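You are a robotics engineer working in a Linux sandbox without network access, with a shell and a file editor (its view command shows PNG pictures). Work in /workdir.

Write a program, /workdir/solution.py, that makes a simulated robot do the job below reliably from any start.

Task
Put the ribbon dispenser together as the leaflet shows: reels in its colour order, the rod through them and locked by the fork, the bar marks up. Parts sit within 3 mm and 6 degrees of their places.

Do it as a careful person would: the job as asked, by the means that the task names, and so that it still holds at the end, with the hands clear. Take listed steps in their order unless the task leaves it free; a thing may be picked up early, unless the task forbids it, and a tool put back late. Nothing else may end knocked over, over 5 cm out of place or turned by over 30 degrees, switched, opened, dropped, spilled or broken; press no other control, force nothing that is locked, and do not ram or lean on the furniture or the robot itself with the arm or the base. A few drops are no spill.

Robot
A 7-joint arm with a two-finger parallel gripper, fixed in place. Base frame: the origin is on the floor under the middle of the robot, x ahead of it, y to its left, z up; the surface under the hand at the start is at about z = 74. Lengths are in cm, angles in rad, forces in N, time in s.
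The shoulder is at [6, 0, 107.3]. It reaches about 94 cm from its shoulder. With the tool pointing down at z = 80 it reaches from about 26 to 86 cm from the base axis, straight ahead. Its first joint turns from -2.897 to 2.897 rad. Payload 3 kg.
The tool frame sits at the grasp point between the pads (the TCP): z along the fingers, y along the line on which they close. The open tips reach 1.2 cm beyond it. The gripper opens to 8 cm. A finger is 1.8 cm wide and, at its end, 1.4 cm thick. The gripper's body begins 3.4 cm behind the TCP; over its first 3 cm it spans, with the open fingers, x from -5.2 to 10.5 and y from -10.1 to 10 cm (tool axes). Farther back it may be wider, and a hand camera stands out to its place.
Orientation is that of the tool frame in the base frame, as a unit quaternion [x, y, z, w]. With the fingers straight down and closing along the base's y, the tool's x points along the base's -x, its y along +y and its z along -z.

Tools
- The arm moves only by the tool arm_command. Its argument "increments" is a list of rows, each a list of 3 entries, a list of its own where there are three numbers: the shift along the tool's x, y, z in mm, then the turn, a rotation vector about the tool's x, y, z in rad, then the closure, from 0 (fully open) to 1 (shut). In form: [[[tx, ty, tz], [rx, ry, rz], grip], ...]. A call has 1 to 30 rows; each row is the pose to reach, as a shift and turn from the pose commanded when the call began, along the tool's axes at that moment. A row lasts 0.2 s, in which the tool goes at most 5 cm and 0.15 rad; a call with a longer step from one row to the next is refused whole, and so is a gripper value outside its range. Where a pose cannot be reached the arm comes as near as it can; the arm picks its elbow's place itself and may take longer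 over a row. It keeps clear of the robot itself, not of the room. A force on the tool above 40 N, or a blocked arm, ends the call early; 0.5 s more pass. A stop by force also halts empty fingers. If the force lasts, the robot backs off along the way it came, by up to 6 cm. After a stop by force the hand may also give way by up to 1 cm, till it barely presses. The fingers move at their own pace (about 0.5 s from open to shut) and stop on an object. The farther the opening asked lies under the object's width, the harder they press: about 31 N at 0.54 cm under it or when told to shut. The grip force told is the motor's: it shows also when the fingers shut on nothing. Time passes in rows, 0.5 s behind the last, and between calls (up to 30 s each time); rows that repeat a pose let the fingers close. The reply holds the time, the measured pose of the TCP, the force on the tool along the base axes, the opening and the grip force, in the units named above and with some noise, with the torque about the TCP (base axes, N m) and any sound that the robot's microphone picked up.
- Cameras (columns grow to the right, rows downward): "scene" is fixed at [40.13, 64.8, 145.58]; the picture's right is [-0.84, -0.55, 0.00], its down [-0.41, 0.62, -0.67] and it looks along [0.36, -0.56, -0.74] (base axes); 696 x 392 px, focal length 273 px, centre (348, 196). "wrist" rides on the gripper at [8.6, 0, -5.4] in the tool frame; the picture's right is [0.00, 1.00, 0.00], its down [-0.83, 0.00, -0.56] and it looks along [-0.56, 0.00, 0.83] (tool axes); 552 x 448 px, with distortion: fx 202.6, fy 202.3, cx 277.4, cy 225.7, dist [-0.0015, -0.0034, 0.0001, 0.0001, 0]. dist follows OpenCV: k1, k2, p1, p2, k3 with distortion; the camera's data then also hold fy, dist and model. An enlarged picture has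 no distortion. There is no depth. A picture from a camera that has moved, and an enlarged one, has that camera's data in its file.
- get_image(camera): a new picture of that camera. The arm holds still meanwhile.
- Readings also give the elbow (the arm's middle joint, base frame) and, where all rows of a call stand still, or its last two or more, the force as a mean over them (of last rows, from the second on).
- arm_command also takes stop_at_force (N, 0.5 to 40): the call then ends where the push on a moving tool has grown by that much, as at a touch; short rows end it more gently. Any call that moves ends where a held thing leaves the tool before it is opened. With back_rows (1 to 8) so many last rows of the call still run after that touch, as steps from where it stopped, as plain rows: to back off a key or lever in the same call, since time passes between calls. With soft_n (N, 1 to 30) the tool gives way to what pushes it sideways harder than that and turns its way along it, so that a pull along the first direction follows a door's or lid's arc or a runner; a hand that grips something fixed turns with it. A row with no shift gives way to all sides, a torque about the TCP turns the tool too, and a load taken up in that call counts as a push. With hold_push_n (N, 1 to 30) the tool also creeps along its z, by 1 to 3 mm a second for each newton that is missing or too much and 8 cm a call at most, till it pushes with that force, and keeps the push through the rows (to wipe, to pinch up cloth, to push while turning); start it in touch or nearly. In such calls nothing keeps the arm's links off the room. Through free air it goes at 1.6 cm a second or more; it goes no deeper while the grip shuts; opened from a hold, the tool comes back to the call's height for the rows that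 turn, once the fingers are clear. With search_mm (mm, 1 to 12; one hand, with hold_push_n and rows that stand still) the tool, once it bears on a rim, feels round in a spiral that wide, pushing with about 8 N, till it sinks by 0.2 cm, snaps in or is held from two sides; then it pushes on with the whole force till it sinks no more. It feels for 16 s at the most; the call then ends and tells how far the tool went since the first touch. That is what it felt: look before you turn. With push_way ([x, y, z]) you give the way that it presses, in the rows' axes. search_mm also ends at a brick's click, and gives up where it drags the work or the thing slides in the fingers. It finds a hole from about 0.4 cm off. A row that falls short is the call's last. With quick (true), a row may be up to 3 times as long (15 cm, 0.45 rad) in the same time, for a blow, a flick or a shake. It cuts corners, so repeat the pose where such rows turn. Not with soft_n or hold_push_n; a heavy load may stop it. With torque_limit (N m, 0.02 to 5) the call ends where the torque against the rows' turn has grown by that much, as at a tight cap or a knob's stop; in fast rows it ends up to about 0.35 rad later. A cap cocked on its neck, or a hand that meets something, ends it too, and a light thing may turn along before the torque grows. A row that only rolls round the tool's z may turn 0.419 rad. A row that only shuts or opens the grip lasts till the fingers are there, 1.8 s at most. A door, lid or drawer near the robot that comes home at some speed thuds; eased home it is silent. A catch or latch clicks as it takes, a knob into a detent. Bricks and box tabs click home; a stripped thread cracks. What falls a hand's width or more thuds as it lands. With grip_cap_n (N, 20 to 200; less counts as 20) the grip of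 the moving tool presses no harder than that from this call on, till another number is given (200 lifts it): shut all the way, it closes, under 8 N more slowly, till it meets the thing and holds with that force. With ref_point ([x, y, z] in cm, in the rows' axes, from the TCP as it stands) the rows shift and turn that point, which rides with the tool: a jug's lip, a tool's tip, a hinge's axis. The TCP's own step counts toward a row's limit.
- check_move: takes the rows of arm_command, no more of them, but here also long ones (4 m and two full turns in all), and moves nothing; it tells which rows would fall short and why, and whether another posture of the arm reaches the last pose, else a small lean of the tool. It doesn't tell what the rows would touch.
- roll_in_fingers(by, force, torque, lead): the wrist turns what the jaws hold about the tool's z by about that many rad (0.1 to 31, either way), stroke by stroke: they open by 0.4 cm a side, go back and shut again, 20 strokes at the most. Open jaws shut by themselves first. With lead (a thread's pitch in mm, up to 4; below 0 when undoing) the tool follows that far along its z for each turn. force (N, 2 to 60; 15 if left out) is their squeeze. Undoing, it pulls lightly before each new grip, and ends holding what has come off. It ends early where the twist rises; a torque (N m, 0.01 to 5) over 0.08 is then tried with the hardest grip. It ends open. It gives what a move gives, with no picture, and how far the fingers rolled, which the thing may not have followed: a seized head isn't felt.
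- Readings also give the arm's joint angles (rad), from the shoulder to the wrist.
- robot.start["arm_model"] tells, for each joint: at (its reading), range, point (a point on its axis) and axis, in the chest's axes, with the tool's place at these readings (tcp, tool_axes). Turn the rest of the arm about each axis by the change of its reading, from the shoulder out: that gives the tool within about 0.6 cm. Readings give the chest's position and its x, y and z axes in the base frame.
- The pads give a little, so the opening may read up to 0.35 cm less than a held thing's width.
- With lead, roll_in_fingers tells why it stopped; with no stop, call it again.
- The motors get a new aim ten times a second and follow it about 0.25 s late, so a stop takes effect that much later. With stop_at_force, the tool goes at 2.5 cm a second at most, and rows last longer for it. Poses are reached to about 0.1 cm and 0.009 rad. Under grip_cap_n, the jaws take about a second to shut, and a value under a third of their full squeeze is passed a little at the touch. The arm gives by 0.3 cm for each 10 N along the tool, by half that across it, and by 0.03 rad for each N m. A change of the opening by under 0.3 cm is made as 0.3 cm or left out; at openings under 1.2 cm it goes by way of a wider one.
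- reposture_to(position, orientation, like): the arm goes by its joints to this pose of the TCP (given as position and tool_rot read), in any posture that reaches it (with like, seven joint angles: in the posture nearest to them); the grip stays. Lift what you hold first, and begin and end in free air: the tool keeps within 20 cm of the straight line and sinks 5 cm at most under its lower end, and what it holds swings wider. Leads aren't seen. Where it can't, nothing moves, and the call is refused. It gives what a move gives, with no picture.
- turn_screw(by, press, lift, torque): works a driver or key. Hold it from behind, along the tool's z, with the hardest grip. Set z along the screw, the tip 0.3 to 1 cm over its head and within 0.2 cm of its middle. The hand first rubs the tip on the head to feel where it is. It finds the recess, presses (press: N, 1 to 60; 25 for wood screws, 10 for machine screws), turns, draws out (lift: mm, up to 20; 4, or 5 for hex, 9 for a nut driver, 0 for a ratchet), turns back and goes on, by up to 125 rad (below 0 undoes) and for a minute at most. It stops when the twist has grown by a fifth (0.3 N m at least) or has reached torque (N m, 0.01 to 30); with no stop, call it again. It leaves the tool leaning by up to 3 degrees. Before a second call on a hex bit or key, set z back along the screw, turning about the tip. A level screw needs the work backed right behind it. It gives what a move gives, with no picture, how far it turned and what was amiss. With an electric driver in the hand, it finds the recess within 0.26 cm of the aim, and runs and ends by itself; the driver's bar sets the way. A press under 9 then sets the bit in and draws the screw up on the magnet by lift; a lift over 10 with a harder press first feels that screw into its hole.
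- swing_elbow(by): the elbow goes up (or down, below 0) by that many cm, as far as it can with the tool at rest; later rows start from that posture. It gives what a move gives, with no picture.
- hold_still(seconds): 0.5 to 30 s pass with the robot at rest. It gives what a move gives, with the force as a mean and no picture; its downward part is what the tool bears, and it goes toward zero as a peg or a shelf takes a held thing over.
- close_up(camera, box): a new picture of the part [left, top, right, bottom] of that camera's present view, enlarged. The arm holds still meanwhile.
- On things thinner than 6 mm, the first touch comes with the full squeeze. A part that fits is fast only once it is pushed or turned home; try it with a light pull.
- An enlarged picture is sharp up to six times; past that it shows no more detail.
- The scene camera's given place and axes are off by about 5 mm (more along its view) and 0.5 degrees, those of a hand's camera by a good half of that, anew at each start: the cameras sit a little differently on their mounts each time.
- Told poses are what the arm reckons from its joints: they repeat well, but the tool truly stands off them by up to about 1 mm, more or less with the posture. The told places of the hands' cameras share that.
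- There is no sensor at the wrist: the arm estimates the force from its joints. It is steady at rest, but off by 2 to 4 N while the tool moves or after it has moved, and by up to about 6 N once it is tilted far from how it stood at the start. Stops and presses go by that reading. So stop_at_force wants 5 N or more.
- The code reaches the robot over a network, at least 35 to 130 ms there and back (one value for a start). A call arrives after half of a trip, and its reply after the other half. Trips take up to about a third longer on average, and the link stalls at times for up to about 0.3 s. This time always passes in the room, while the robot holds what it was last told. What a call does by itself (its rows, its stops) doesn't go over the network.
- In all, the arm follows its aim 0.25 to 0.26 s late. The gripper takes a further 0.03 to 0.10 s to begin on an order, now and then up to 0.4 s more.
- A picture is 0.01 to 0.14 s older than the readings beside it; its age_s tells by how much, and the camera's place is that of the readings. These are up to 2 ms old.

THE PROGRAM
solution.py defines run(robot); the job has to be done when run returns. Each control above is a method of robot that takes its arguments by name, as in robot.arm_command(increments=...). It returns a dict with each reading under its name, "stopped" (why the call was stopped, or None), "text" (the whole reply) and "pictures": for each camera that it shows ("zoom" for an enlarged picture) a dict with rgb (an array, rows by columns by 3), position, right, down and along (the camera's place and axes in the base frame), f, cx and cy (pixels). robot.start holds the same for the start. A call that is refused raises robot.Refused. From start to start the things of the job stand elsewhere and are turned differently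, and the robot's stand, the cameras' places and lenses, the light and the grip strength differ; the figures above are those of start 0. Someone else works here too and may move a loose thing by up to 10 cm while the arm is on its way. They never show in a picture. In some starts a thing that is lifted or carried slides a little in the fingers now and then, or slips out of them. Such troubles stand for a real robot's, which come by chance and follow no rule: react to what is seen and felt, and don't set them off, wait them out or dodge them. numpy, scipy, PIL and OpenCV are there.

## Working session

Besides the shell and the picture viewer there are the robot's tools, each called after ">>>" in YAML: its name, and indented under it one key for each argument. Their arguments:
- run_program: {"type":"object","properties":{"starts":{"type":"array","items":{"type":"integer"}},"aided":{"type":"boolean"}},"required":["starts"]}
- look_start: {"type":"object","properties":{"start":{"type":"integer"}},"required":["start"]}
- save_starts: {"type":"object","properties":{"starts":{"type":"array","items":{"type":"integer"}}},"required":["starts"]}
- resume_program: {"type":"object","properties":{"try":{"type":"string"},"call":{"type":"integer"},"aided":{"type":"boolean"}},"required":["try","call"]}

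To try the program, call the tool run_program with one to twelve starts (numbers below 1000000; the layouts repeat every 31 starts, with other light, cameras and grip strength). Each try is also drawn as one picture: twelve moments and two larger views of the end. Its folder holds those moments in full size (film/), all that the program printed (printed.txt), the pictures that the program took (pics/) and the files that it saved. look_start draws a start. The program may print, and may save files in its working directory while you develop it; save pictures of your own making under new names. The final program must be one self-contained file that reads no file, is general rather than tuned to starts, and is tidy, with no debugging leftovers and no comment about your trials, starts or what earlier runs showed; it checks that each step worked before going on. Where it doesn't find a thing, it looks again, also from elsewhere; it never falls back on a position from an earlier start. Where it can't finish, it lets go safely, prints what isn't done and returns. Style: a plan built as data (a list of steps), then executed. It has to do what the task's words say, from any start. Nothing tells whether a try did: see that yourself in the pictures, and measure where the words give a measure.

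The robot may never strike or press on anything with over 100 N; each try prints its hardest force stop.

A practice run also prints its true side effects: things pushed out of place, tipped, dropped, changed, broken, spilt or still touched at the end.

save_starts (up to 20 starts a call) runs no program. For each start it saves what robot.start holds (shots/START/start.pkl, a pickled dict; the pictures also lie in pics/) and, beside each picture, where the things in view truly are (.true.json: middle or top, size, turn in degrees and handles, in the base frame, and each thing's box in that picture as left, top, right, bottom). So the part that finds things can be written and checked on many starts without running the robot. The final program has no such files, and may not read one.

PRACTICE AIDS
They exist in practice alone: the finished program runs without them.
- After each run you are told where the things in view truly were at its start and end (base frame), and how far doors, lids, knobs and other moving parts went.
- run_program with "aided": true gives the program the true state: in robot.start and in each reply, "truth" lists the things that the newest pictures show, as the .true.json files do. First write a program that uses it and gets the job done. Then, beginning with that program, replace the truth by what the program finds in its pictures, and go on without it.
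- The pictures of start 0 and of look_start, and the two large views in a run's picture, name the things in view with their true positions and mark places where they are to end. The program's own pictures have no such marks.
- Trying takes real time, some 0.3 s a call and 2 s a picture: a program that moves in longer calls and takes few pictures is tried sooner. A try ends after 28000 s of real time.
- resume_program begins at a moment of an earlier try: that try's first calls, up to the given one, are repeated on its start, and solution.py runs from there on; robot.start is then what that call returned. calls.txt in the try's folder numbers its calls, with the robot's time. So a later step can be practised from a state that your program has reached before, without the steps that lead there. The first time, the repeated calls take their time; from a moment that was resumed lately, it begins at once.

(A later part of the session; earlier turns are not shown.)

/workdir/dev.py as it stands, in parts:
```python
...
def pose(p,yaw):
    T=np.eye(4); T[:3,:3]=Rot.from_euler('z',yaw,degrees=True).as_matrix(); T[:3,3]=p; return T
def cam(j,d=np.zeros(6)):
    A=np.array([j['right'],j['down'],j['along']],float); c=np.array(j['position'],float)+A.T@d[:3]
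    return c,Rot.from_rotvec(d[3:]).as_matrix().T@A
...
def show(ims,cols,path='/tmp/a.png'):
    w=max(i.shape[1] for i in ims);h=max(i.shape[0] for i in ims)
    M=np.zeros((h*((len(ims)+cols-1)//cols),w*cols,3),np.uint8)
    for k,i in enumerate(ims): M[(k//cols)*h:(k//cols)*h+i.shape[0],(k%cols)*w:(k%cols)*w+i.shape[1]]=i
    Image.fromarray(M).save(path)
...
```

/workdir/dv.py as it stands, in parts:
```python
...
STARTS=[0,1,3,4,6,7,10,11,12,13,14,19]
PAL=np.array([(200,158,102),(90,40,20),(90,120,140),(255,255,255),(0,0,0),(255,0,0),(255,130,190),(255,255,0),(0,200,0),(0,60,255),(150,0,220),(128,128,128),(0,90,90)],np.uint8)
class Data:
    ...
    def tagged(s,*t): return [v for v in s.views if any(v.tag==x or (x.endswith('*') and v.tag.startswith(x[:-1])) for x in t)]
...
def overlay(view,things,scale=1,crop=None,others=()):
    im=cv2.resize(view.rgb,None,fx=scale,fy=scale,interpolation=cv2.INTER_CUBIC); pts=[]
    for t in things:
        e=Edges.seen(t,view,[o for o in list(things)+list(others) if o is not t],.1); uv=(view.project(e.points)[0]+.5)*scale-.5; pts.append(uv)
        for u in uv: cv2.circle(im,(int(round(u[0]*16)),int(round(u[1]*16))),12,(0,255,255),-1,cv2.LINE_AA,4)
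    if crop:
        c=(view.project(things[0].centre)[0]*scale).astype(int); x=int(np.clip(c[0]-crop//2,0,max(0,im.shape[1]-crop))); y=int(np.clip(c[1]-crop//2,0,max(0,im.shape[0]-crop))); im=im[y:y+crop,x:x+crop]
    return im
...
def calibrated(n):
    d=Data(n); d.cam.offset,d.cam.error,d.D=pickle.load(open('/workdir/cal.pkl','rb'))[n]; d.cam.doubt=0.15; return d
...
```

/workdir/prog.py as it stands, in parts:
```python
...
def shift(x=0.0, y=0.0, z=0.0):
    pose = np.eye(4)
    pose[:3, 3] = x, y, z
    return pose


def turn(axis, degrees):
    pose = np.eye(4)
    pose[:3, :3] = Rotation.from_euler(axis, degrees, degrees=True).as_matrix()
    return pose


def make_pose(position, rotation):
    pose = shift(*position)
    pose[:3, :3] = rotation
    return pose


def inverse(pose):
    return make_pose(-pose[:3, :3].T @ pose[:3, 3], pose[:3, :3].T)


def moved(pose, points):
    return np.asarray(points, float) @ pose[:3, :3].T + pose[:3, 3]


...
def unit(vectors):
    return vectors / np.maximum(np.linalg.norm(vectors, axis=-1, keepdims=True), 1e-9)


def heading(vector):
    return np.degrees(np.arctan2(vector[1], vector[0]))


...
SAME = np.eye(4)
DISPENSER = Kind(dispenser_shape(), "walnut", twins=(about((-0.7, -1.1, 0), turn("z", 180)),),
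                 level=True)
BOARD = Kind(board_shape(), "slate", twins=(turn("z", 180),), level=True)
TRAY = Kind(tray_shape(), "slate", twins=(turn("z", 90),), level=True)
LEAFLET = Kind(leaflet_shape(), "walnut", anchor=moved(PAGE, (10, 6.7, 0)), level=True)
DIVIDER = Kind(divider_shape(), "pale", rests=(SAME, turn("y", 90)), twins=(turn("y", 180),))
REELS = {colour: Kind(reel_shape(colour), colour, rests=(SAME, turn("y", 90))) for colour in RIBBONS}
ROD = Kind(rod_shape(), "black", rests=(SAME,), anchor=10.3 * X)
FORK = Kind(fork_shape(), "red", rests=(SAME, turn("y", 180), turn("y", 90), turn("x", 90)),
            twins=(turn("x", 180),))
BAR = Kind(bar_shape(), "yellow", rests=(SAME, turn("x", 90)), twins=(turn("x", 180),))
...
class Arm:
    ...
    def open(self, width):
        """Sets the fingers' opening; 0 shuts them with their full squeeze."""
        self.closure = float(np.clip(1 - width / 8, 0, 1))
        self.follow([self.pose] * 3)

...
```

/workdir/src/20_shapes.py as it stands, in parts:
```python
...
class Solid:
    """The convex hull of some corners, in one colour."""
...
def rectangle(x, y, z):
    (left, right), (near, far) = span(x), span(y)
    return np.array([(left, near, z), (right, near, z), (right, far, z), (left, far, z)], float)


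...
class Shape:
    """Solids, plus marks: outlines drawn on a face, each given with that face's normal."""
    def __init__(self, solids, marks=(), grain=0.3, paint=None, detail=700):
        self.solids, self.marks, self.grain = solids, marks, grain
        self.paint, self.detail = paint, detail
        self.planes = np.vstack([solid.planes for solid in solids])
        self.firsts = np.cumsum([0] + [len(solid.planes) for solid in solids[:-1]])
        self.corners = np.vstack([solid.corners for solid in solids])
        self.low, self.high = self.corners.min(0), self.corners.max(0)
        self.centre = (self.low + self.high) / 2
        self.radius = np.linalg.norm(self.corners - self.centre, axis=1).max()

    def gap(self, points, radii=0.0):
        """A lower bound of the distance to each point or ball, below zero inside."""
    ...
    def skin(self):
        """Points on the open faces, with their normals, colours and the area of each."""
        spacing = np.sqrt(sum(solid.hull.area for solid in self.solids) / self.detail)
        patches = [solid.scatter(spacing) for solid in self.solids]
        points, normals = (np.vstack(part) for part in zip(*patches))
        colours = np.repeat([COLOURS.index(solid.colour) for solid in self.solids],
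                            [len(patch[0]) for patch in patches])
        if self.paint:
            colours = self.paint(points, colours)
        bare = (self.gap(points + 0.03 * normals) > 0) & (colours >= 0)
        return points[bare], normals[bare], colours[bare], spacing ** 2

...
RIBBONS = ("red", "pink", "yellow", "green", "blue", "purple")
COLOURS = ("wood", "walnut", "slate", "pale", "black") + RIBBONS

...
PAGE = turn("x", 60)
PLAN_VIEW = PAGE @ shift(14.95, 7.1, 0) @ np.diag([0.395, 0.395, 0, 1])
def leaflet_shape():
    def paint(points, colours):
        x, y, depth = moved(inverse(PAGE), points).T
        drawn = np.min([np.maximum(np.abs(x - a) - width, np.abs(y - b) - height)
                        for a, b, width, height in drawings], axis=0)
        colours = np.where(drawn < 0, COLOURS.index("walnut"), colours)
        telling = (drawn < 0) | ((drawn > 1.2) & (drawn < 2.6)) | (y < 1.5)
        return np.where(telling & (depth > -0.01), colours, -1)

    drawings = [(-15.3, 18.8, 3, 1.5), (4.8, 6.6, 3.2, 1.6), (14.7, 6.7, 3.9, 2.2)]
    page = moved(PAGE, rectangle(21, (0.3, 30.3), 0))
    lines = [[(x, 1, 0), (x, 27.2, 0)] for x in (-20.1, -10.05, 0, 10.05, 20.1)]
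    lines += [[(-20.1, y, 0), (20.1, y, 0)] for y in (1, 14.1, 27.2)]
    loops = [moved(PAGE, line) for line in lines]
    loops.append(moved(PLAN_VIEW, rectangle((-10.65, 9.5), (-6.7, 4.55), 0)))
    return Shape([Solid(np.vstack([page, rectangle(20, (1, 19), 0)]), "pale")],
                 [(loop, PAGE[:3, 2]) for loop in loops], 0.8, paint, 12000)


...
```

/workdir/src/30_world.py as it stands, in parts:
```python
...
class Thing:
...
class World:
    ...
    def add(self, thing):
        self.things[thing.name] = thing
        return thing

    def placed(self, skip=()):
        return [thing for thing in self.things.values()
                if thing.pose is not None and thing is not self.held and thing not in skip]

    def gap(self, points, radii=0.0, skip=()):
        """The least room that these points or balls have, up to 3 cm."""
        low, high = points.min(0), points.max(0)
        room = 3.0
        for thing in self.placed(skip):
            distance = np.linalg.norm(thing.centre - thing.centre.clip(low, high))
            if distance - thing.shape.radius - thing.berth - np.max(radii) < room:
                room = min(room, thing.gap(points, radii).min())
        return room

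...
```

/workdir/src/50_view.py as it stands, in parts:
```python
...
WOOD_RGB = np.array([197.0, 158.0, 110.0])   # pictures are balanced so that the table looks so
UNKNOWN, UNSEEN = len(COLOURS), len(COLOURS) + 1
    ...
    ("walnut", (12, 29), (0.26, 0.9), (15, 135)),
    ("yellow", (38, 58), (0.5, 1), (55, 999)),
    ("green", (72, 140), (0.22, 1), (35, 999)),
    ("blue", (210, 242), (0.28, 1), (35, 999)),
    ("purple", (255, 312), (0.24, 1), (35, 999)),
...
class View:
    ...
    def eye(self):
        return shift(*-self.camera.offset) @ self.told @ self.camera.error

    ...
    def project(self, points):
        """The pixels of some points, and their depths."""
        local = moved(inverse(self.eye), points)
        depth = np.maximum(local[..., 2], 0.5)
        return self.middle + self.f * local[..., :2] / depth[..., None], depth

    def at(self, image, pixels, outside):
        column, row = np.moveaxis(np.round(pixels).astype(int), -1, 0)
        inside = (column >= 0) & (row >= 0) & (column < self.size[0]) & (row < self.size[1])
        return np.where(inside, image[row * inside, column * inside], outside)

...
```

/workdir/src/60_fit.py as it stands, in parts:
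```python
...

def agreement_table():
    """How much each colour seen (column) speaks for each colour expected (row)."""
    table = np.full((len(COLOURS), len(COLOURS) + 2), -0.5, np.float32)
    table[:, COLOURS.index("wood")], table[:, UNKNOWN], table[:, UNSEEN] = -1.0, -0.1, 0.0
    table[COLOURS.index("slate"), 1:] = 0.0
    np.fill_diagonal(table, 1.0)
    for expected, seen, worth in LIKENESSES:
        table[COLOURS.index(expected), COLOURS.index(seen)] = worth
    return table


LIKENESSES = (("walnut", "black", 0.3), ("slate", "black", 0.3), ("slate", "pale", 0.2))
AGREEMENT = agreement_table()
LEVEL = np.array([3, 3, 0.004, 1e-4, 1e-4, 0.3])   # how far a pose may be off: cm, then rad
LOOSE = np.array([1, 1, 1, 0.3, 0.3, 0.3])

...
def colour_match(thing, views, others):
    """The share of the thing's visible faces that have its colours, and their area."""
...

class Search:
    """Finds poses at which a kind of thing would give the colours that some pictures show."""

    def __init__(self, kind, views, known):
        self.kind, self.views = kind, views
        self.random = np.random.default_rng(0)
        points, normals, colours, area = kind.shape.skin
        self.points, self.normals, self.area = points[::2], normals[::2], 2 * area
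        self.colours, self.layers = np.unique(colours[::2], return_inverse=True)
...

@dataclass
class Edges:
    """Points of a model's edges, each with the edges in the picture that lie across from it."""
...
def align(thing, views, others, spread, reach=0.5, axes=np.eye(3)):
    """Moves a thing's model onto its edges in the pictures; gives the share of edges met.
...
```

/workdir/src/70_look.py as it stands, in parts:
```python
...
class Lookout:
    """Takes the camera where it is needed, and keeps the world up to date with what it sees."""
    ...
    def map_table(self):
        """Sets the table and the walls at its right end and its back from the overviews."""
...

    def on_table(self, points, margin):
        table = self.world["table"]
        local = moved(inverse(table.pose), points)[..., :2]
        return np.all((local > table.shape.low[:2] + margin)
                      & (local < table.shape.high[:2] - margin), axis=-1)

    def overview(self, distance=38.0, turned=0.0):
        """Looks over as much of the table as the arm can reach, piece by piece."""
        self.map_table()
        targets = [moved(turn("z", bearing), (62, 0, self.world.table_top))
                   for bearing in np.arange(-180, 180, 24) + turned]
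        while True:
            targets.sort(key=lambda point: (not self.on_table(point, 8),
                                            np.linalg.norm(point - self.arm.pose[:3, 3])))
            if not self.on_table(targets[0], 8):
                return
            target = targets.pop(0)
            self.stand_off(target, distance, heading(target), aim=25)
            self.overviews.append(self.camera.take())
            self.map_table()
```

View /tmp/a.png

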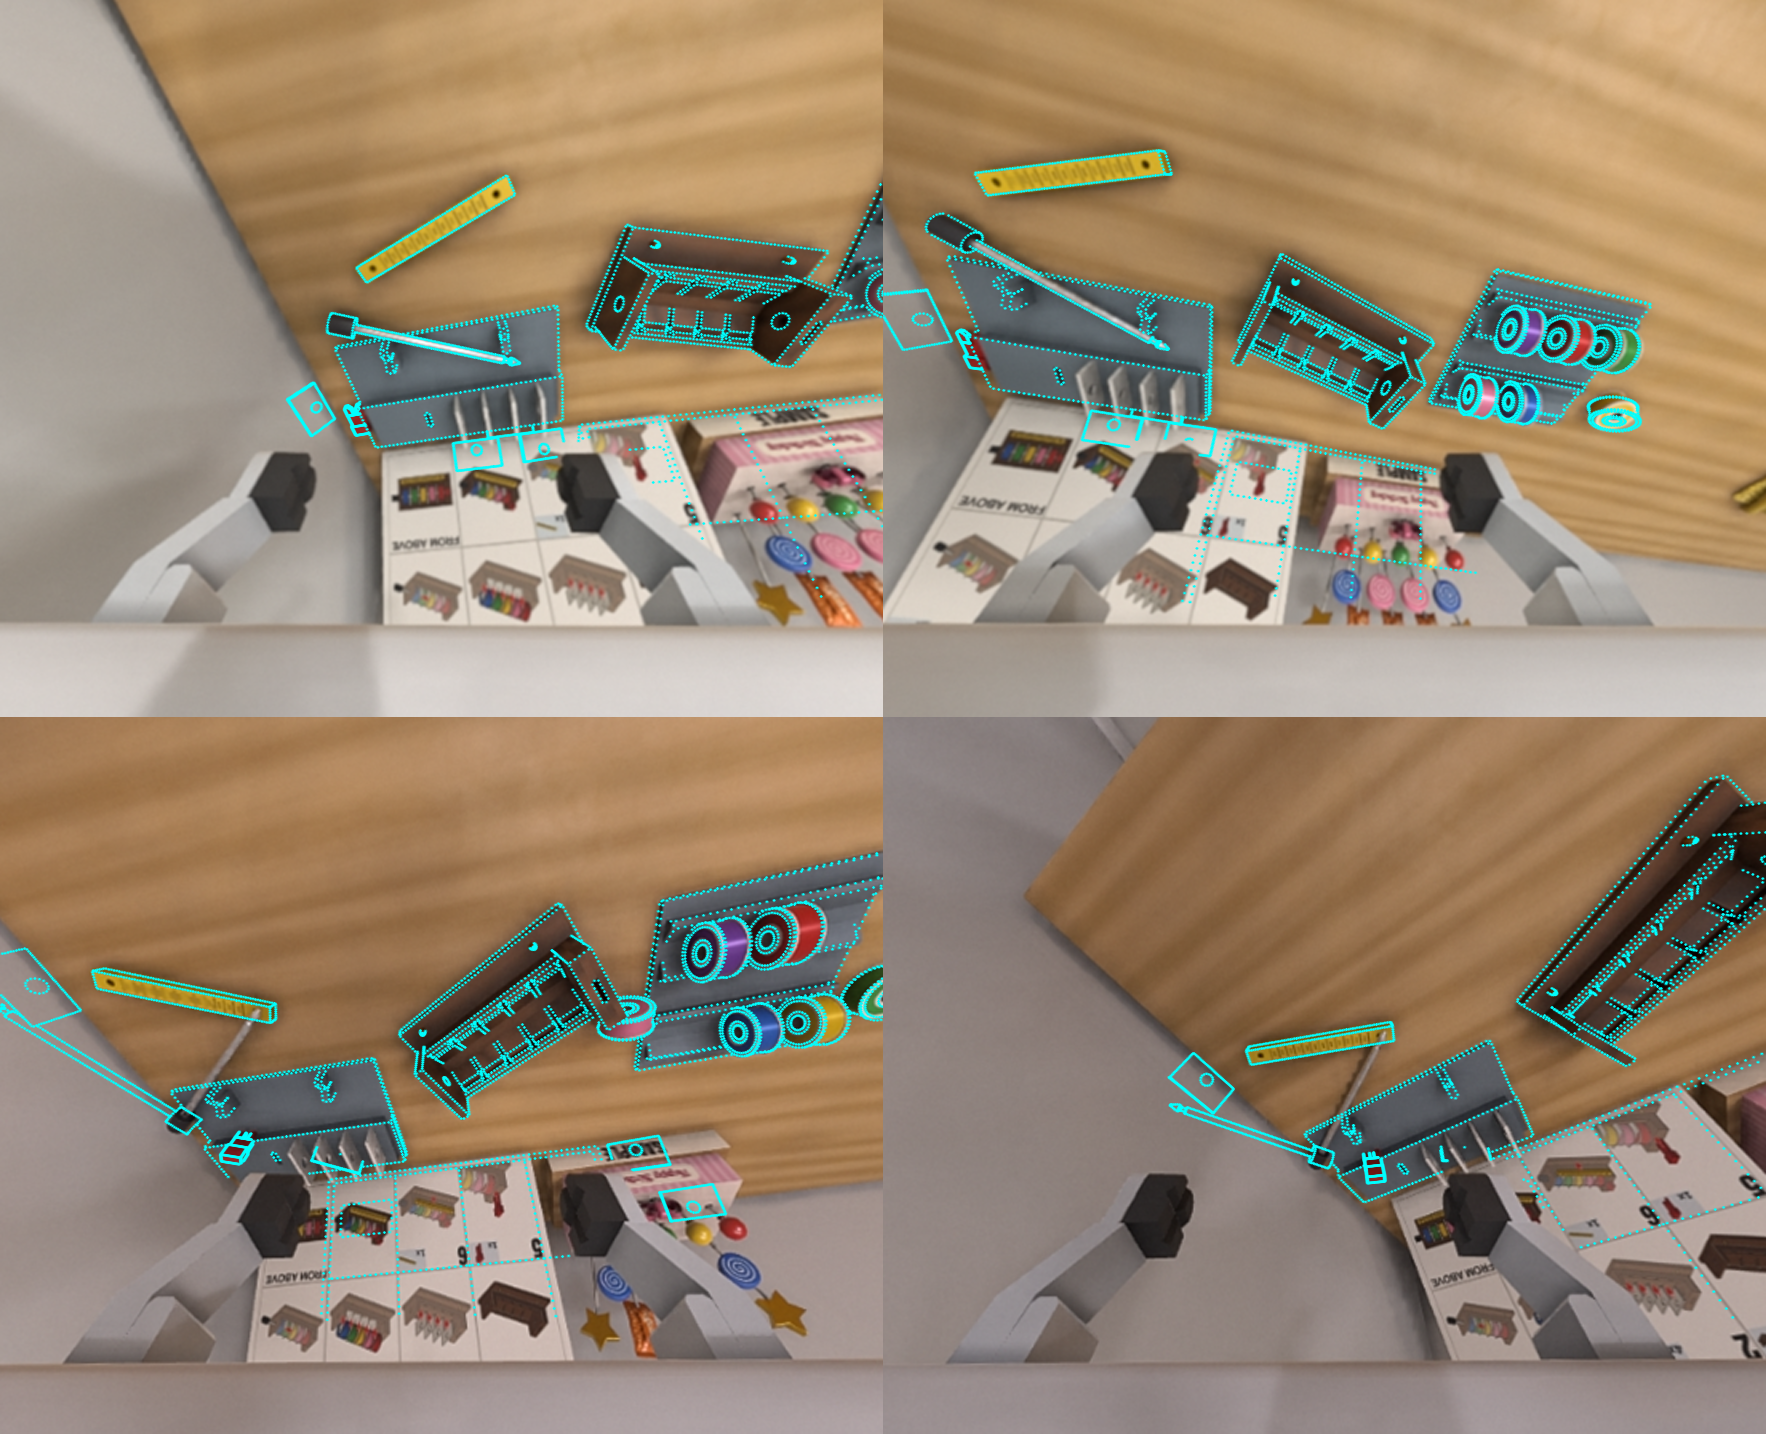

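```bash
cd /workdir
python3 - <<'E'
s=open('src/20_shapes.py').read()
s=s.replace('COLOURS = ("wood", "walnut", "slate", "pale", "black") + RIBBONS','COLOURS = ("wood", "walnut", "slate", "pale", "black", "ink") + RIBBONS')
s=s.replace('np.where(drawn < 0, COLOURS.index("walnut"), colours)','np.where(drawn < 0, COLOURS.index("ink"), colours)')
s=s.replace('''telling = (drawn < 0) | ((drawn > 1.2) & (drawn < 2.6)) | (y < 1.5)''','''telling = (drawn < 0) | ((drawn > 1.3) & (drawn < 2)) | (y < 1.2)''')
s=s.replace("0.8, paint, 12000)","0.8, paint, 9000)")
open('src/20_shapes.py','w').write(s)
s=open('src/50_view.py').read()
s=s.replace('''    ("yellow", (38, 58), (0.5, 1), (55, 999)),
''','''    ("yellow", (38, 58), (0.5, 1), (55, 999)),
    ("yellow", (41, 60), (0.25, 1), (55, 999)),
''')
s=s.replace('''    def at(self, image''','''    def ground(self, height):
        """Where each pixel's ray meets a level plane."""
        pixels = np.dstack(np.meshgrid(*map(np.arange, self.size)))
        rays = np.insert((pixels - self.middle) / self.f, 2, 1, axis=2) @ self.eye[:3, :3].T
        return self.eye[:3, 3] + rays * (height - self.eye[2, 3]) / rays[..., 2:].clip(None, -0.01)

    def at(self, image''')
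open('src/50_view.py','w').write(s)

s=open('src/60_fit.py').read()
a=s.index('def agreement_table'); b=s.index('LEVEL =')
s=s[:a]+'''def agreement_table():
    """How much each colour seen (column) speaks for each colour expected (row)."""
    index = COLOURS.index
    table = np.full((len(COLOURS), len(COLOURS) + 2), -0.5, np.float32)
    table[:, UNKNOWN], table[index("slate")], table[index("ink")] = -0.1, 0.0, 1.0
    table[:, index("wood")], table[:, UNSEEN] = -1.0, 0.0
    np.fill_diagonal(table, 1.0)
    for expected, seen, worth in [("walnut", "black", 0.3), ("slate", "black", 0.3),
                                  ("ink", "pale", -2.0)]:
        table[index(expected), index(seen)] = worth
    return table


AGREEMENT = agreement_table()
'''+s[b:]
a=s.index('class Search'); b=s.index('@dataclass\nclass Edges')
s=s[:a]+'''def unexplained(view, world, skip=()):
    """A picture's colours, without those that the room and the known things account for."""
    labels = view.labels.copy()
    pale = labels == COLOURS.index("pale")
    labels[pale & ~world.on_table(view.ground(world.table_top), 0.3)] = UNSEEN
    for thing in world.placed(skip):
        cover = np.zeros(labels.shape, np.uint8)
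        for solid in thing.shape.solids:
            pixels, depths = view.project(moved(thing.pose, solid.corners))
            if solid.colour and depths.min() > 1:
                cv2.fillConvexPoly(cover, cv2.convexHull(np.int32(np.round(pixels))), 1)
        own = (AGREEMENT[thing.shape.colours] == 1).any(0)[labels]
        labels[(cv2.dilate(cover, np.ones((3, 3), np.uint8)) > 0) & own] = UNSEEN
    return labels


class Search:
    """Finds poses at which a thing would give the colours that some pictures show."""

    def __init__(self, thing, views, world):
        self.kind, self.views, self.world = thing.kind, views, world
        self.random = np.random.default_rng(0)
        points, normals, colours, area = thing.shape.skin
        self.points, self.normals, self.area = points[::2], normals[::2], 2 * area
        self.colours, self.layers = np.unique(colours[::2], return_inverse=True)
        self.labels = [unexplained(view, world, (thing,)) for view in views]

    def spots(self, count=3):
        """The likeliest places on the table, by the thing's telling colour."""
        axis = np.arange(-100.0, 101.0)
        grid = np.dstack([*np.meshgrid(axis, axis), np.full((201, 201), self.world.table_top + 2)])
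        shows = sum(view.at(labels, view.project(grid)[0], UNSEEN) == COLOURS.index(self.kind.tell)
                    for view, labels in zip(self.views, self.labels))
        size = 4.0 if self.kind.level else 1.2
        heat = ndimage.gaussian_filter(shows * self.world.on_table(grid, -1) * 1.0, size)
        peaks = (heat == ndimage.maximum_filter(heat, int(2 * size + 3))) & (heat > 0.03)
        return grid[peaks][np.argsort(-heat[peaks])[:count]]

    def guesses(self, spot, count=1500):
        """Poses in which the thing could rest near a spot."""
        kind, random = self.kind, self.random
        poses = np.array(kind.rests)[random.integers(len(kind.rests), size=count)]
        yaws = Rotation.from_euler("z", random.uniform(0, 2 * np.pi, (count, 1)))
        poses[:, :3, :3] = yaws.as_matrix() @ poses[:, :3, :3]
        places = spot + random.normal(size=(count, 3)) * (2.0 if kind.level else 0.8)
        poses[:, :2, 3] = (places - poses[:, :3, :3] @ kind.anchor)[:, :2]
        poses[:, 2, 3] += self.world.table_top
        poses[:, 2, 3] += 0 if kind.level else random.choice((0, 0, 0.6, 0.6, 1.4, 2), count)
        return poses

    def best(self, guesses):
        """The best score and its pose, bred from the best of some guesses."""
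        kind, guesses = self.kind, np.array(guesses)
        rotations = guesses[:, :3, :3]
        anchors = guesses[:, :3, 3] + rotations @ kind.anchor
        tilting = 0.0 if kind.level else 1.0
        spread = np.r_[1, 1, tilting, np.array([tilting, tilting, 1]) / kind.shape.radius]
        coarse, fine = (self._maps(blur, anchors.mean(0)) for blur in (0.5, 0.12))
        brood = 1
        for maps, kept, size in [(coarse, 40, 0.7), (coarse, 30, 0.5), (coarse, 20, 0.4),
                                 (fine, 12, 0.3), (fine, 8, 0.2), (fine, 4, 0.12), (fine, 2, 0.07),
                                 (fine, 1, 0.0)]:
            scores = self._scores(rotations, anchors - rotations @ kind.anchor, maps).reshape(-1, brood)
            winners = (scores.argmax(1) + brood * np.arange(len(scores)))[np.argsort(-scores.max(1))]
            brood = 25
            parents = np.repeat(winners[:kept], brood)
            steps = self.random.normal(size=(len(parents), 6)) * spread * size
            steps[::brood] = 0
            rotations = Rotation.from_rotvec(steps[:, 3:]).as_matrix() @ rotations[parents]
            anchors = anchors[parents] + steps[:, :3]
        return scores.max(), make_pose(anchors[0] - rotations[0] @ kind.anchor, rotations[0])

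    def _maps(self, blur, place):
        maps = []
        for view, labels in zip(self.views, self.labels):
            width = blur * view.f / np.linalg.norm(view.eye[:3, 3] - place)
            maps.append(np.array([cv2.GaussianBlur(AGREEMENT[colour][labels], (0, 0), width)
                                  for colour in self.colours]))
        return maps

    def _scores(self, rotations, positions, maps):
        scores = np.zeros(len(positions))
        points = np.float32(self.points @ rotations.transpose(0, 2, 1) + positions[:, None])
        for view, layers in zip(self.views, maps):
            toward = np.einsum("nij,ni->nj", rotations, unit(view.eye[:3, 3] - positions))
            facing = (toward @ self.normals.T).clip(0)
            column, row = np.moveaxis(np.int32(view.project(points)[0] + 0.5), -1, 0)
            inside = (column >= 0) & (row >= 0) & (column < view.size[0]) & (row < view.size[1])
            scores += np.sum(facing * inside * layers[self.layers, row * inside, column * inside], 1)
        return scores * self.area


'''+s[b:]
open('src/60_fit.py','w').write(s)
s=open('src/20_shapes.py').read()
s=s.replace('''        self.radius = np.linalg.norm(self.corners - self.centre, axis=1).max()
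''','''        self.radius = np.linalg.norm(self.corners - self.centre, axis=1).max()
        self.colours = [COLOURS.index(solid.colour) for solid in solids if solid.colour]
''')
s=s.replace('''        colours = np.repeat([COLOURS.index(solid.colour) for solid in self.solids],
                            [len(patch[0]) for patch in patches])''','''        colours = np.repeat(self.colours, [len(patch[0]) for patch in patches])''')
s=s.replace('''    return Shape([Solid(np.vstack([page, rectangle(20, (1, 19), 0)]), "pale")],
                 [(loop, PAGE[:3, 2]) for loop in loops], 0.8, paint, 9000)''','''    solids = [Solid(np.vstack([page, page - 0.4 * PAGE[:3, 2]]), "pale"),
              Solid(np.vstack([page - 0.2 * PAGE[:3, 2], rectangle(20, (1, 19), 0)]), "ink", False)]
    return Shape(solids, [(loop, PAGE[:3, 2]) for loop in loops], 0.8, paint, 15000)''')
open('src/20_shapes.py','w').write(s)
s=open('src/30_world.py').read()
s=s.replace('''    def gap(self, points, radii=0.0, skip=()):''','''    def on_table(self, points, margin):
        table = self["table"]
        local = moved(inverse(table.pose), points)[..., :2]
        return np.all((local > table.shape.low[:2] + margin)
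                      & (local < table.shape.high[:2] - margin), axis=-1)

    def gap(self, points, radii=0.0, skip=()):''')
open('src/30_world.py','w').write(s)
s=open('src/70_look.py').read()
a=s.index('    def on_table'); b=s.index('    def overview')
s=s[:a]+s[b:]
s=s.replace('self.on_table','self.world.on_table')
open('src/70_look.py','w').write(s)
s=open('dv.py').read()
s=s.replace("(0,0,0),(255,0,0)","(0,0,0),(0,0,0),(255,0,0)")
open('dv.py','w').write(s)
E
python3 build.py --only; cat > t2.py <<'E'
from dv import *
ims=[]
def err(T,name):
    c=[t for t in d.truth if name in t['name']]
    if not c: return 9,'?'
    t=min(c,key=lambda t:np.linalg.norm(T.centre-t['centre'])); e=T.centre-t['centre']
    ax=T.pose[:3,2] if 'fork' in name else T.pose[:3,0]
    return np.linalg.norm(e),'%s y%.0f t%.0f/%d'%(e.round(1),(heading(T.pose[:3,0])-t['yaw']+90)%180-90,np.degrees(np.arccos(abs(ax[2])) if 'fork' in name else np.arcsin(abs(ax[2]))),t['tilt'])
for n in list(map(int,sys.argv[1:])) or STARTS:
    d=calibrated(n); over=[d.cam.first]+d.tagged('over'); W=d.world; L=Lookout(W,d.arm,d.cam); L.overviews=over; L.map_table()
    W.add(Thing('dispenser',DISPENSER.shape,d.D,kind=DISPENSER)); line=''
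    for name,k,i in [('leaflet',LEAFLET,0),('board',BOARD,0),('tray',TRAY,0),('bar',BAR,0)]+[('n reel',REELS[c],c) for c in RIBBONS]+[('divider',DIVIDER,i) for i in range(4)]+[('rod',ROD,0),('fork',FORK,0)]:
        T=W.add(Thing(name+str(i),k.shape,kind=k)); known=[x for x in W.placed() if x.kind]
        t=time.time(); S=Search(T,over,W)
        if k is LEAFLET:
            tb=W['table']; lo,hi=tb.shape.low,tb.shape.high
            r=[S.best([tb.pose@shift(x,y,0)@turn('z',-90) for x in np.arange(lo[0]+30,hi[0]-10,1.5) for y in np.arange(lo[1]+18,hi[1]-18,2.)])]
        elif k is DIVIDER: r=[S.best([W['board0'].pose@shift(-3.5*i,4.2,2.8)])]
        else: r=sorted([S.best(S.guesses(s)) for s in S.spots()],key=lambda x:-x[0])
        if not r: print(n,name,'none'); continue
        T.pose=r[0][1]; e0=err(T,name); o=[]
        for tw in (SAME,)+k.twins:
            T.pose=r[0][1]@tw; o.append((align(T,over,known,LEVEL if k.level else LOOSE,.8),T.pose))
        T.pose=max(o,key=lambda x:x[0])[1]; e=err(T,name); cm=colour_match(T,over,known)
        if e[0]>.6 and e[1]!='?': print(' ',n,name,k.tell,[round(x[0]) for x in r],e0[1],'|',[round(float(x[0]),2) for x in o],e[1],'cm %.2f %.0f'%cm,'%.1fs'%(time.time()-t))
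        line+=' %s %.1f(%.0f,%.0f)'%((i or name)[:3] if type(i)==str else name[:3],e[0],100*max(x[0] for x in o),100*cm[0])
    print(n,line)
    ims+=[overlay(v,[x for x in W.placed() if x.kind],1.6) for v in over[1:3]]
show(ims[:4],2)
E
python3 t2.py
```

```text
  0 n reel yellow [20, 13, 2] [11.  36.6  0.8] y10 t84/90 | [0.59] [11.2 37.1  0.4] y-47 t68/90 cm 0.81 21 0.7s
  0 divider pale [37] [ 0.6  0.1 -0.7] y31 t20/0 | [0.45, 0.43] [-0.1  1.3 -0.2] y36 t37/0 cm 0.73 51 0.2s
  0 divider pale [33] [-0.6 -0.6 -0.5] y43 t23/0 | [0.29, 0.3] [-1.2 -0.8 -1.6] y42 t26/0 cm 0.61 22 0.2s
  0 divider pale [14] [ 1.3 -1.4  1.6] y38 t16/0 | [0.37, 0.28] [ 0.9 -1.7  1.3] y36 t18/0 cm 0.78 54 0.2s
  0 divider pale [33] [-0.4 -0.2  0.5] y23 t35/0 | [0.43, 0.43] [-0.7  1.   0.2] y23 t36/0 cm 0.63 52 0.2s
0  lea 0.2(49,91) boa 0.2(51,98) tra 0.4(43,94) bar 0.1(89,100) red 0.3(54,51) pin 0.2(49,68) yel 38.7(59,81) gre 0.1(55,59) blu 0.3(58,58) pur 0.3(60,69) div 1.3(45,73) div 2.2(30,61) div 2.3(37,78) div 1.2(43,63) rod 0.2(81,80) for 0.5(51,87)
  1 n reel pink [48, 38, 35] [ 23.6 -10.5  -0. ] y12 t69/0 | [0.29] [ 22.9 -10.3   0. ] y71 t79/0 cm 0.58 80 0.7s
  1 n reel yellow [36, 19, -8] [11.  39.4  0.5] y8 t79/90 | [0.38] [11.9 40.8  0.1] y-49 t61/90 cm 0.63 66 0.7s
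  1 divider pale [59] [ 0.4  1.  -0.5] y39 t18/0 | [0.42, 0.4] [1.1 0.8 0.3] y35 t51/0 cm 0.76 66 0.2s
  1 divider pale [24] [-0.3 -0.7 -0.7] y22 t26/0 | [0.39, 0.39] [-0.7 -0.7 -1.7] y28 t31/0 cm 0.62 17 0.2s
  1 divider pale [12] [ 0.3 -0.8 -0.2] y25 t11/0 | [0.42, 0.42] [-0.5 -0.9  0.4] y44 t23/0 cm 0.59 41 0.2s
  1 divider pale [2] [-2.6 -0.1 -1.4] y16 t7/0 | [0.28, 0.28] [-2.9  0.2 -1.8] y5 t8/0 cm 0.30 11 0.2s
1  lea 0.2(56,93) boa 0.1(54,98) tra 0.5(50,96) bar 0.1(77,99) red 0.2(54,56) pin 25.1(29,58) yel 42.5(38,63) gre 0.3(61,65) blu 0.3(64,69) pur 0.3(66,72) div 1.4(42,76) div 1.9(39,62) div 1.1(42,59) div 3.5(28,30) rod 0.2(80,91) for 0.0(59,84)
  3 n reel red [35, 27, 10] [-0.   0.4 -0. ] y2 t4/0 | [0.6] [ 0.1  0.3 -0.5] y-2 t6/0 cm 0.64 58 0.7s
  3 divider pale [33] [0.7 0.6 0.2] y35 t27/0 | [0.49, 0.47] [0.6 1.3 0. ] y23 t37/0 cm 0.67 51 0.2s
  3 divider pale [27] [-1.7 -1.  -0.3] y46 t21/0 | [0.31, 0.32] [-2.2 -1.2 -0.2] y63 t24/0 cm 0.42 54 0.2s
  3 divider pale [26] [-0.5 -0.1 -0.2] y23 t27/0 | [0.32, 0.31] [-0.2  0.5  0.4] y25 t34/0 cm 0.57 55 0.2s
  3 divider pale [5] [ 1.7 -1.8  1.3] y16 t17/0 | [0.35, 0.34] [2.6 1.5 0.3] y32 t29/0 cm 0.87 37 0.2s
3  lea 0.2(56,94) boa 0.2(60,97) tra 0.1(48,99) bar 0.1(91,100) red 0.6(60,64) pin 0.2(55,78) yel 0.2(50,62) gre 0.2(64,58) blu 0.3(61,73) pur 0.5(64,75) div 1.5(49,67) div 2.6(32,42) div 0.6(32,57) div 3.0(35,87) rod 0.1(69,75) for 0.0(59,89)
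  4 n reel yellow [14, 3] [-0.1  0.3  0.2] y-71 t59/90 | [0.45] [0.  0.3 0.6] y-80 t59/90 cm 0.45 31 0.6s
  4 divider pale [72] [-0.1  1.  -0.7] y35 t25/0 | [0.39, 0.42] [0.  1.5 0.2] y45 t33/0 cm 0.80 72 0.3s
  4 divider pale [48] [ 1.6 -0.7 -1. ] y37 t13/0 | [0.38, 0.39] [-0.5  1.4 -0.9] y49 t22/0 cm 0.84 50 0.3s
  4 divider pale [5] [-2.  -0.2 -2.6] y-21 t38/0 | [0.65, 0.65] [-1.1  0.3 -3.2] y-24 t43/0 cm 0.00 0 0.3s
  4 rod black [76, 20, 5] [ 3.2  1.8 -4.1] y-10 t10/0 | [0.74] [ 2.5  1.3 -2.8] y-13 t14/0 cm 0.80 39 1.6s
4  lea 0.2(53,92) boa 0.1(55,96) tra 0.4(48,95) bar 0.1(69,99) red 0.3(53,67) pin 0.2(53,71) yel 0.7(45,45) gre 0.4(64,49) blu 0.2(61,68) pur 0.3(57,76) div 1.5(42,80) div 1.7(39,84) div 0.4(46,96) div 3.4(65,0) rod 4.0(74,80) for 0.1(53,86)
  6 n reel yellow [31, 25, 24] [-0.4 -0.3  0.3] y-18 t78/96 | [0.57] [ 0.5  0.3 -0.4] y23 t85/96 cm 0.63 57 0.7s
  6 divider pale [36] [ 0.7 -0.3 -0.5] y33 t16/0 | [0.47, 0.48] [ 0.2  0.7 -0.3] y34 t23/0 cm 0.76 48 0.2s
  6 divider pale [31] [ 0.4 -0.9 -0.4] y36 t24/0 | [0.29, 0.35] [-0.1 -1.7 -0. ] y36 t20/0 cm 0.71 50 0.2s
  6 divider pale [23] [-0.3 -1.  -0.8] y35 t17/0 | [0.37, 0.4] [-0.6 -1.2 -0.5] y34 t16/0 cm 0.62 37 0.2s
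  6 divider pale [5] [ 0.7  1.5 -1.2] y7 t27/0 | [0.38, 0.41] [ 0.9  0.9 -0.9] y12 t24/0 cm 0.77 25 0.3s
6  lea 0.2(56,95) boa 0.2(54,98) tra 0.2(53,99) bar 0.2(86,100) red 0.3(55,61) pin 0.1(61,80) yel 0.6(57,63) gre 0.3(60,57) blu 0.3(58,68) pur 0.4(61,75) div 0.8(48,76) div 1.7(35,71) div 1.5(40,62) div 1.6(41,77) rod 0.1(72,91) for 0.3(60,89)
  7 divider pale [60] [ 0.4 -0.7 -0.5] y34 t26/0 | [0.41, 0.45] [ 0.7 -1.2 -1.2] y35 t34/0 cm 0.82 33 0.3s
  7 divider pale [47] [ 0.9  0.3 -1.2] y25 t22/0 | [0.42, 0.44] [ 0.7  0.7 -0.1] y20 t27/0 cm 0.78 62 0.3s
  7 divider pale [22] [ 0.  -0.7 -0.7] y21 t15/0 | [0.37, 0.38] [ 0.1 -1.5 -0.8] y33 t9/0 cm 0.74 46 0.3s
  7 divider pale [6] [ 0.4  0.9 -1.2] y25 t24/0 | [0.45, 0.44] [0.2 0.8 0.1] y36 t38/0 cm 0.61 76 0.3s
  7 fork red [24, 11, 1] [ 1.  -0.8 -0.9] y5 t0/0 | [0.61, 0.49] [ 0.5 -0.3 -0.5] y-15 t2/0 cm 0.85 28 1.4s
7  lea 0.3(54,94) boa 0.5(45,96) tra 0.2(46,100) bar 0.1(85,99) red 0.2(51,68) pin 0.1(60,74) yel 0.3(53,68) gre 0.3(63,69) blu 0.3(55,73) pur 0.2(59,81) div 1.8(45,82) div 1.0(44,78) div 1.7(38,74) div 0.9(45,61) rod 0.1(76,77) for 0.8(61,85)
  10 n reel pink [34, 30, 23] [24.2  7.4  0.8] y-1 t55/0 | [0.23] [24.2  7.3  0.6] y23 t69/0 cm 0.55 59 0.6s
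  10 n reel green [23] [-0.1  0.2 -0.3] y0 t3/0 | [0.66] [-0.1  0.8 -0.9] y3 t3/0 cm 0.73 28 0.3s
  10 divider pale [63] [-0.9  1.4 -0.6] y31 t23/0 | [0.47, 0.46] [-1.   1.1 -0.4] y50 t16/0 cm 0.88 49 0.2s
  10 divider pale [38] [ 1.3  0.7 -0.9] y7 t17/0 | [0.55, 0.6] [ 0.1  0.6 -0.7] y4 t30/0 cm 0.92 36 0.2s
  10 divider pale [3] [-0.5  0.  -0.8] y28 t7/0 | [0.4, 0.41] [-0.9  0.5 -0.5] y18 t18/0 cm 0.57 33 0.2s
  10 rod black [52, 7, 2] [ 3.2  0.9 -4.4] y-8 t11/0 | [0.87] [ 4.   0.3 -3.8] y-4 t4/0 cm 0.68 9 0.9s
10  lea 0.2(52,93) boa 0.1(53,97) tra 0.2(44,100) bar 0.1(86,100) red 0.2(55,62) pin 25.3(23,55) yel 0.5(56,60) gre 1.2(66,73) blu 0.2(59,65) pur 0.3(56,69) div 1.6(47,88) div 0.9(60,92) div 0.2(59,97) div 1.2(41,57) rod 5.5(87,68) for 0.3(54,82)
  11 bar yellow [69, 24, 13] [ 1.1  0.7 -0.3] y-7 t8/0 | [0.69, 0.71] [ 1.8  1.3 -0.1] y1 t1/0 cm 0.85 77 1.2s
  11 divider pale [66] [-0.   1.4 -0.8] y35 t25/0 | [0.39, 0.51] [ 1.1  2.3 -1.1] y37 t22/0 cm 0.90 36 0.2s
  11 divider pale [35] [ 0.5  0.6 -0.7] y27 t9/0 | [0.49, 0.47] [-0.5  0.9 -0.2] y13 t28/0 cm 0.84 44 0.2s
  11 divider pale [8] [-1.2  1.6 -0.9] y10 t23/0 | [0.46, 0.48] [-1.6  0.7 -0.3] y25 t30/0 cm 0.52 47 0.2s
  11 rod black [34, 29, 8] [-30.5  59.6  -2.3] y79 t5/2 | [0.46] [-31.7  57.7  -1.7] y77 t11/2 cm 0.48 82 1.2s
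11  lea 0.3(54,93) boa 0.1(55,98) tra 0.1(44,98) bar 2.3(71,85) red 0.2(57,67) pin 0.1(56,80) yel 0.5(43,57) gre 0.6(53,79) blu 0.1(58,70) pur 0.2(60,76) div 2.8(51,90) div 1.0(49,84) div 0.1(54,99) div 1.8(48,52) rod 65.9(46,48) for 0.2(55,87)
  12 bar yellow [63, 52, 22] [-0.2  2.1  0.8] y-2 t6/0 | [0.72, 0.76] [-0.1  1.6  0.2] y-1 t2/0 cm 0.91 77 1.0s
  12 divider pale [67] [-0.3  1.6  0.4] y34 t27/0 | [0.31, 0.34] [-0.1 -1.7  1.8] y35 t24/0 cm 0.80 77 0.2s
  12 divider pale [50] [ 1.2 -0.9 -1. ] y24 t31/0 | [0.39, 0.4] [ 0.9 -1.  -1.2] y33 t31/0 cm 0.77 33 0.2s
  12 divider pale [3] [-2.5  2.5 -0.7] y-6 t14/0 | [0.35, 0.44] [-2.   3.  -0.6] y3 t7/0 cm 0.19 27 0.2s
  12 rod black [54, 8, 7] [ 1.9 -0.9 -3.6] y-5 t11/0 | [0.67] [ 1.7 -0.4 -3.2] y-8 t17/0 cm 0.88 25 1.1s
12  lea 0.2(51,94) boa 0.1(51,99) tra 0.1(46,99) bar 1.6(76,91) red 0.3(57,70) pin 0.2(60,74) yel 0.5(54,68) gre 0.3(62,71) blu 0.3(60,67) pur 0.2(60,76) div 2.5(34,80) div 1.8(40,77) div 0.4(53,76) div 3.6(44,19) rod 3.6(67,88) for 0.2(57,86)
  13 bar yellow [67, 52, 26] [ 24.2 114.5  -0.9] y47 t2/0 | [0.43, 0.45] [ 23.  114.7  -0.4] y64 t4/0 cm 0.97 58 1.4s
  13 divider pale [80] [ 0.6  1.5 -0.3] y40 t23/0 | [0.33, 0.39] [ 0.5  1.6 -0.3] y33 t16/0 cm 0.88 59 0.2s
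  13 divider pale [54] [ 1.  -0.2 -0.8] y27 t23/0 | [0.46, 0.48] [ 0.8  0.4 -0.5] y9 t48/0 cm 0.83 56 0.2s
  13 divider pale [3] [-0.5 -1.1  0.2] y4 t41/0 | [0.51, 0.54] [-0.7 -1.4  0.3] y49 t56/0 cm 0.68 70 0.3s
  13 divider pale [20] [ 0.9 -0.2 -0.4] y39 t15/0 | [0.41, 0.38] [ 0.7  0.3 -0.1] y24 t20/0 cm 0.77 55 0.3s
13  lea 0.4(51,94) boa 0.1(54,97) tra 0.2(44,99) bar 117.0(45,97) red 0.1(52,68) pin 0.1(51,80) yel 0.2(53,69) gre 0.3(62,75) blu 0.2(58,69) pur 0.2(56,75) div 1.7(39,88) div 1.0(48,83) div 1.6(54,68) div 0.8(41,77) rod 0.2(72,90) for 0.2(57,88)
  14 bar yellow [57, 19, -12] [-1.8  0.7  1.4] y-2 t4/0 | [0.75, 0.76] [-1.   0.6 -0.1] y-0 t0/0 cm 0.92 69 1.1s
  14 n reel pink [36, 32, 27] [25.2  9.7 -0.5] y17 t51/0 | [0.26] [25.4  9.3 -0.8] y20 t41/0 cm 0.56 58 0.7s
  14 divider pale [58] [ 0.7  1.9 -0.9] y40 t13/0 | [0.53, 0.57] [ 2.   2.7 -1.5] y27 t13/0 cm 0.87 29 0.2s
  14 divider pale [25] [ 0.7  0.3 -0.6] y24 t10/0 | [0.48, 0.5] [ 0.2  0.7 -1. ] y10 t13/0 cm 0.89 19 0.2s
  14 divider pale [7] [-1.6  0.8  0.1] y31 t13/0 | [0.43, 0.45] [ 0.5 -1.7 -0.6] y36 t11/0 cm 0.62 27 0.2s
  14 divider pale [15] [ 2.1  1.3 -1.8] y14 t23/0 | [0.5, 0.44] [ 0.6  1.8 -0.6] y4 t46/0 cm 0.74 24 0.2s
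14  lea 0.2(54,93) boa 0.1(54,98) tra 0.2(49,99) bar 1.1(76,92) red 0.3(53,64) pin 27.1(26,56) yel 0.3(52,59) gre 0.2(64,54) blu 0.2(61,67) pur 0.3(58,73) div 3.7(57,87) div 1.2(50,89) div 1.8(45,62) div 2.0(50,74) rod 0.3(79,91) for 0.3(59,86)
  19 n reel yellow [24, 19] [ 9.2 39.5  0.3] y-25 t79/90 | [0.39] [ 8.4 39.3  0.5] y-85 t81/90 cm 0.78 28 0.4s
  19 divider pale [35] [-0.1  1.   0.2] y43 t29/0 | [0.44, 0.51] [-0.6  1.3  0.4] y35 t40/0 cm 0.69 59 0.2s
  19 divider pale [31] [-0.7 -0.6  0.6] y48 t23/0 | [0.36, 0.35] [-0.9 -0.9  0.9] y53 t28/0 cm 0.65 66 0.2s
  19 divider pale [22] [-0.4  0.  -0.2] y32 t23/0 | [0.29, 0.33] [-0.9 -0.8 -1.5] y33 t14/0 cm 0.54 19 0.2s
  19 divider pale [7] [-0.   1.2 -0. ] y11 t31/0 | [0.54, 0.54] [ 0.1  1.1 -1.1] y17 t26/0 cm 0.75 21 0.2s
19  lea 0.2(54,92) boa 0.1(48,98) tra 0.1(44,99) bar 0.3(77,94) red 0.4(58,55) pin 0.1(51,77) yel 40.1(39,78) gre 0.4(62,70) blu 0.4(69,64) pur 0.3(67,77) div 1.5(51,69) div 1.5(36,65) div 1.9(33,54) div 1.6(54,75) rod 0.1(79,78) for 0.3(56,85)
```

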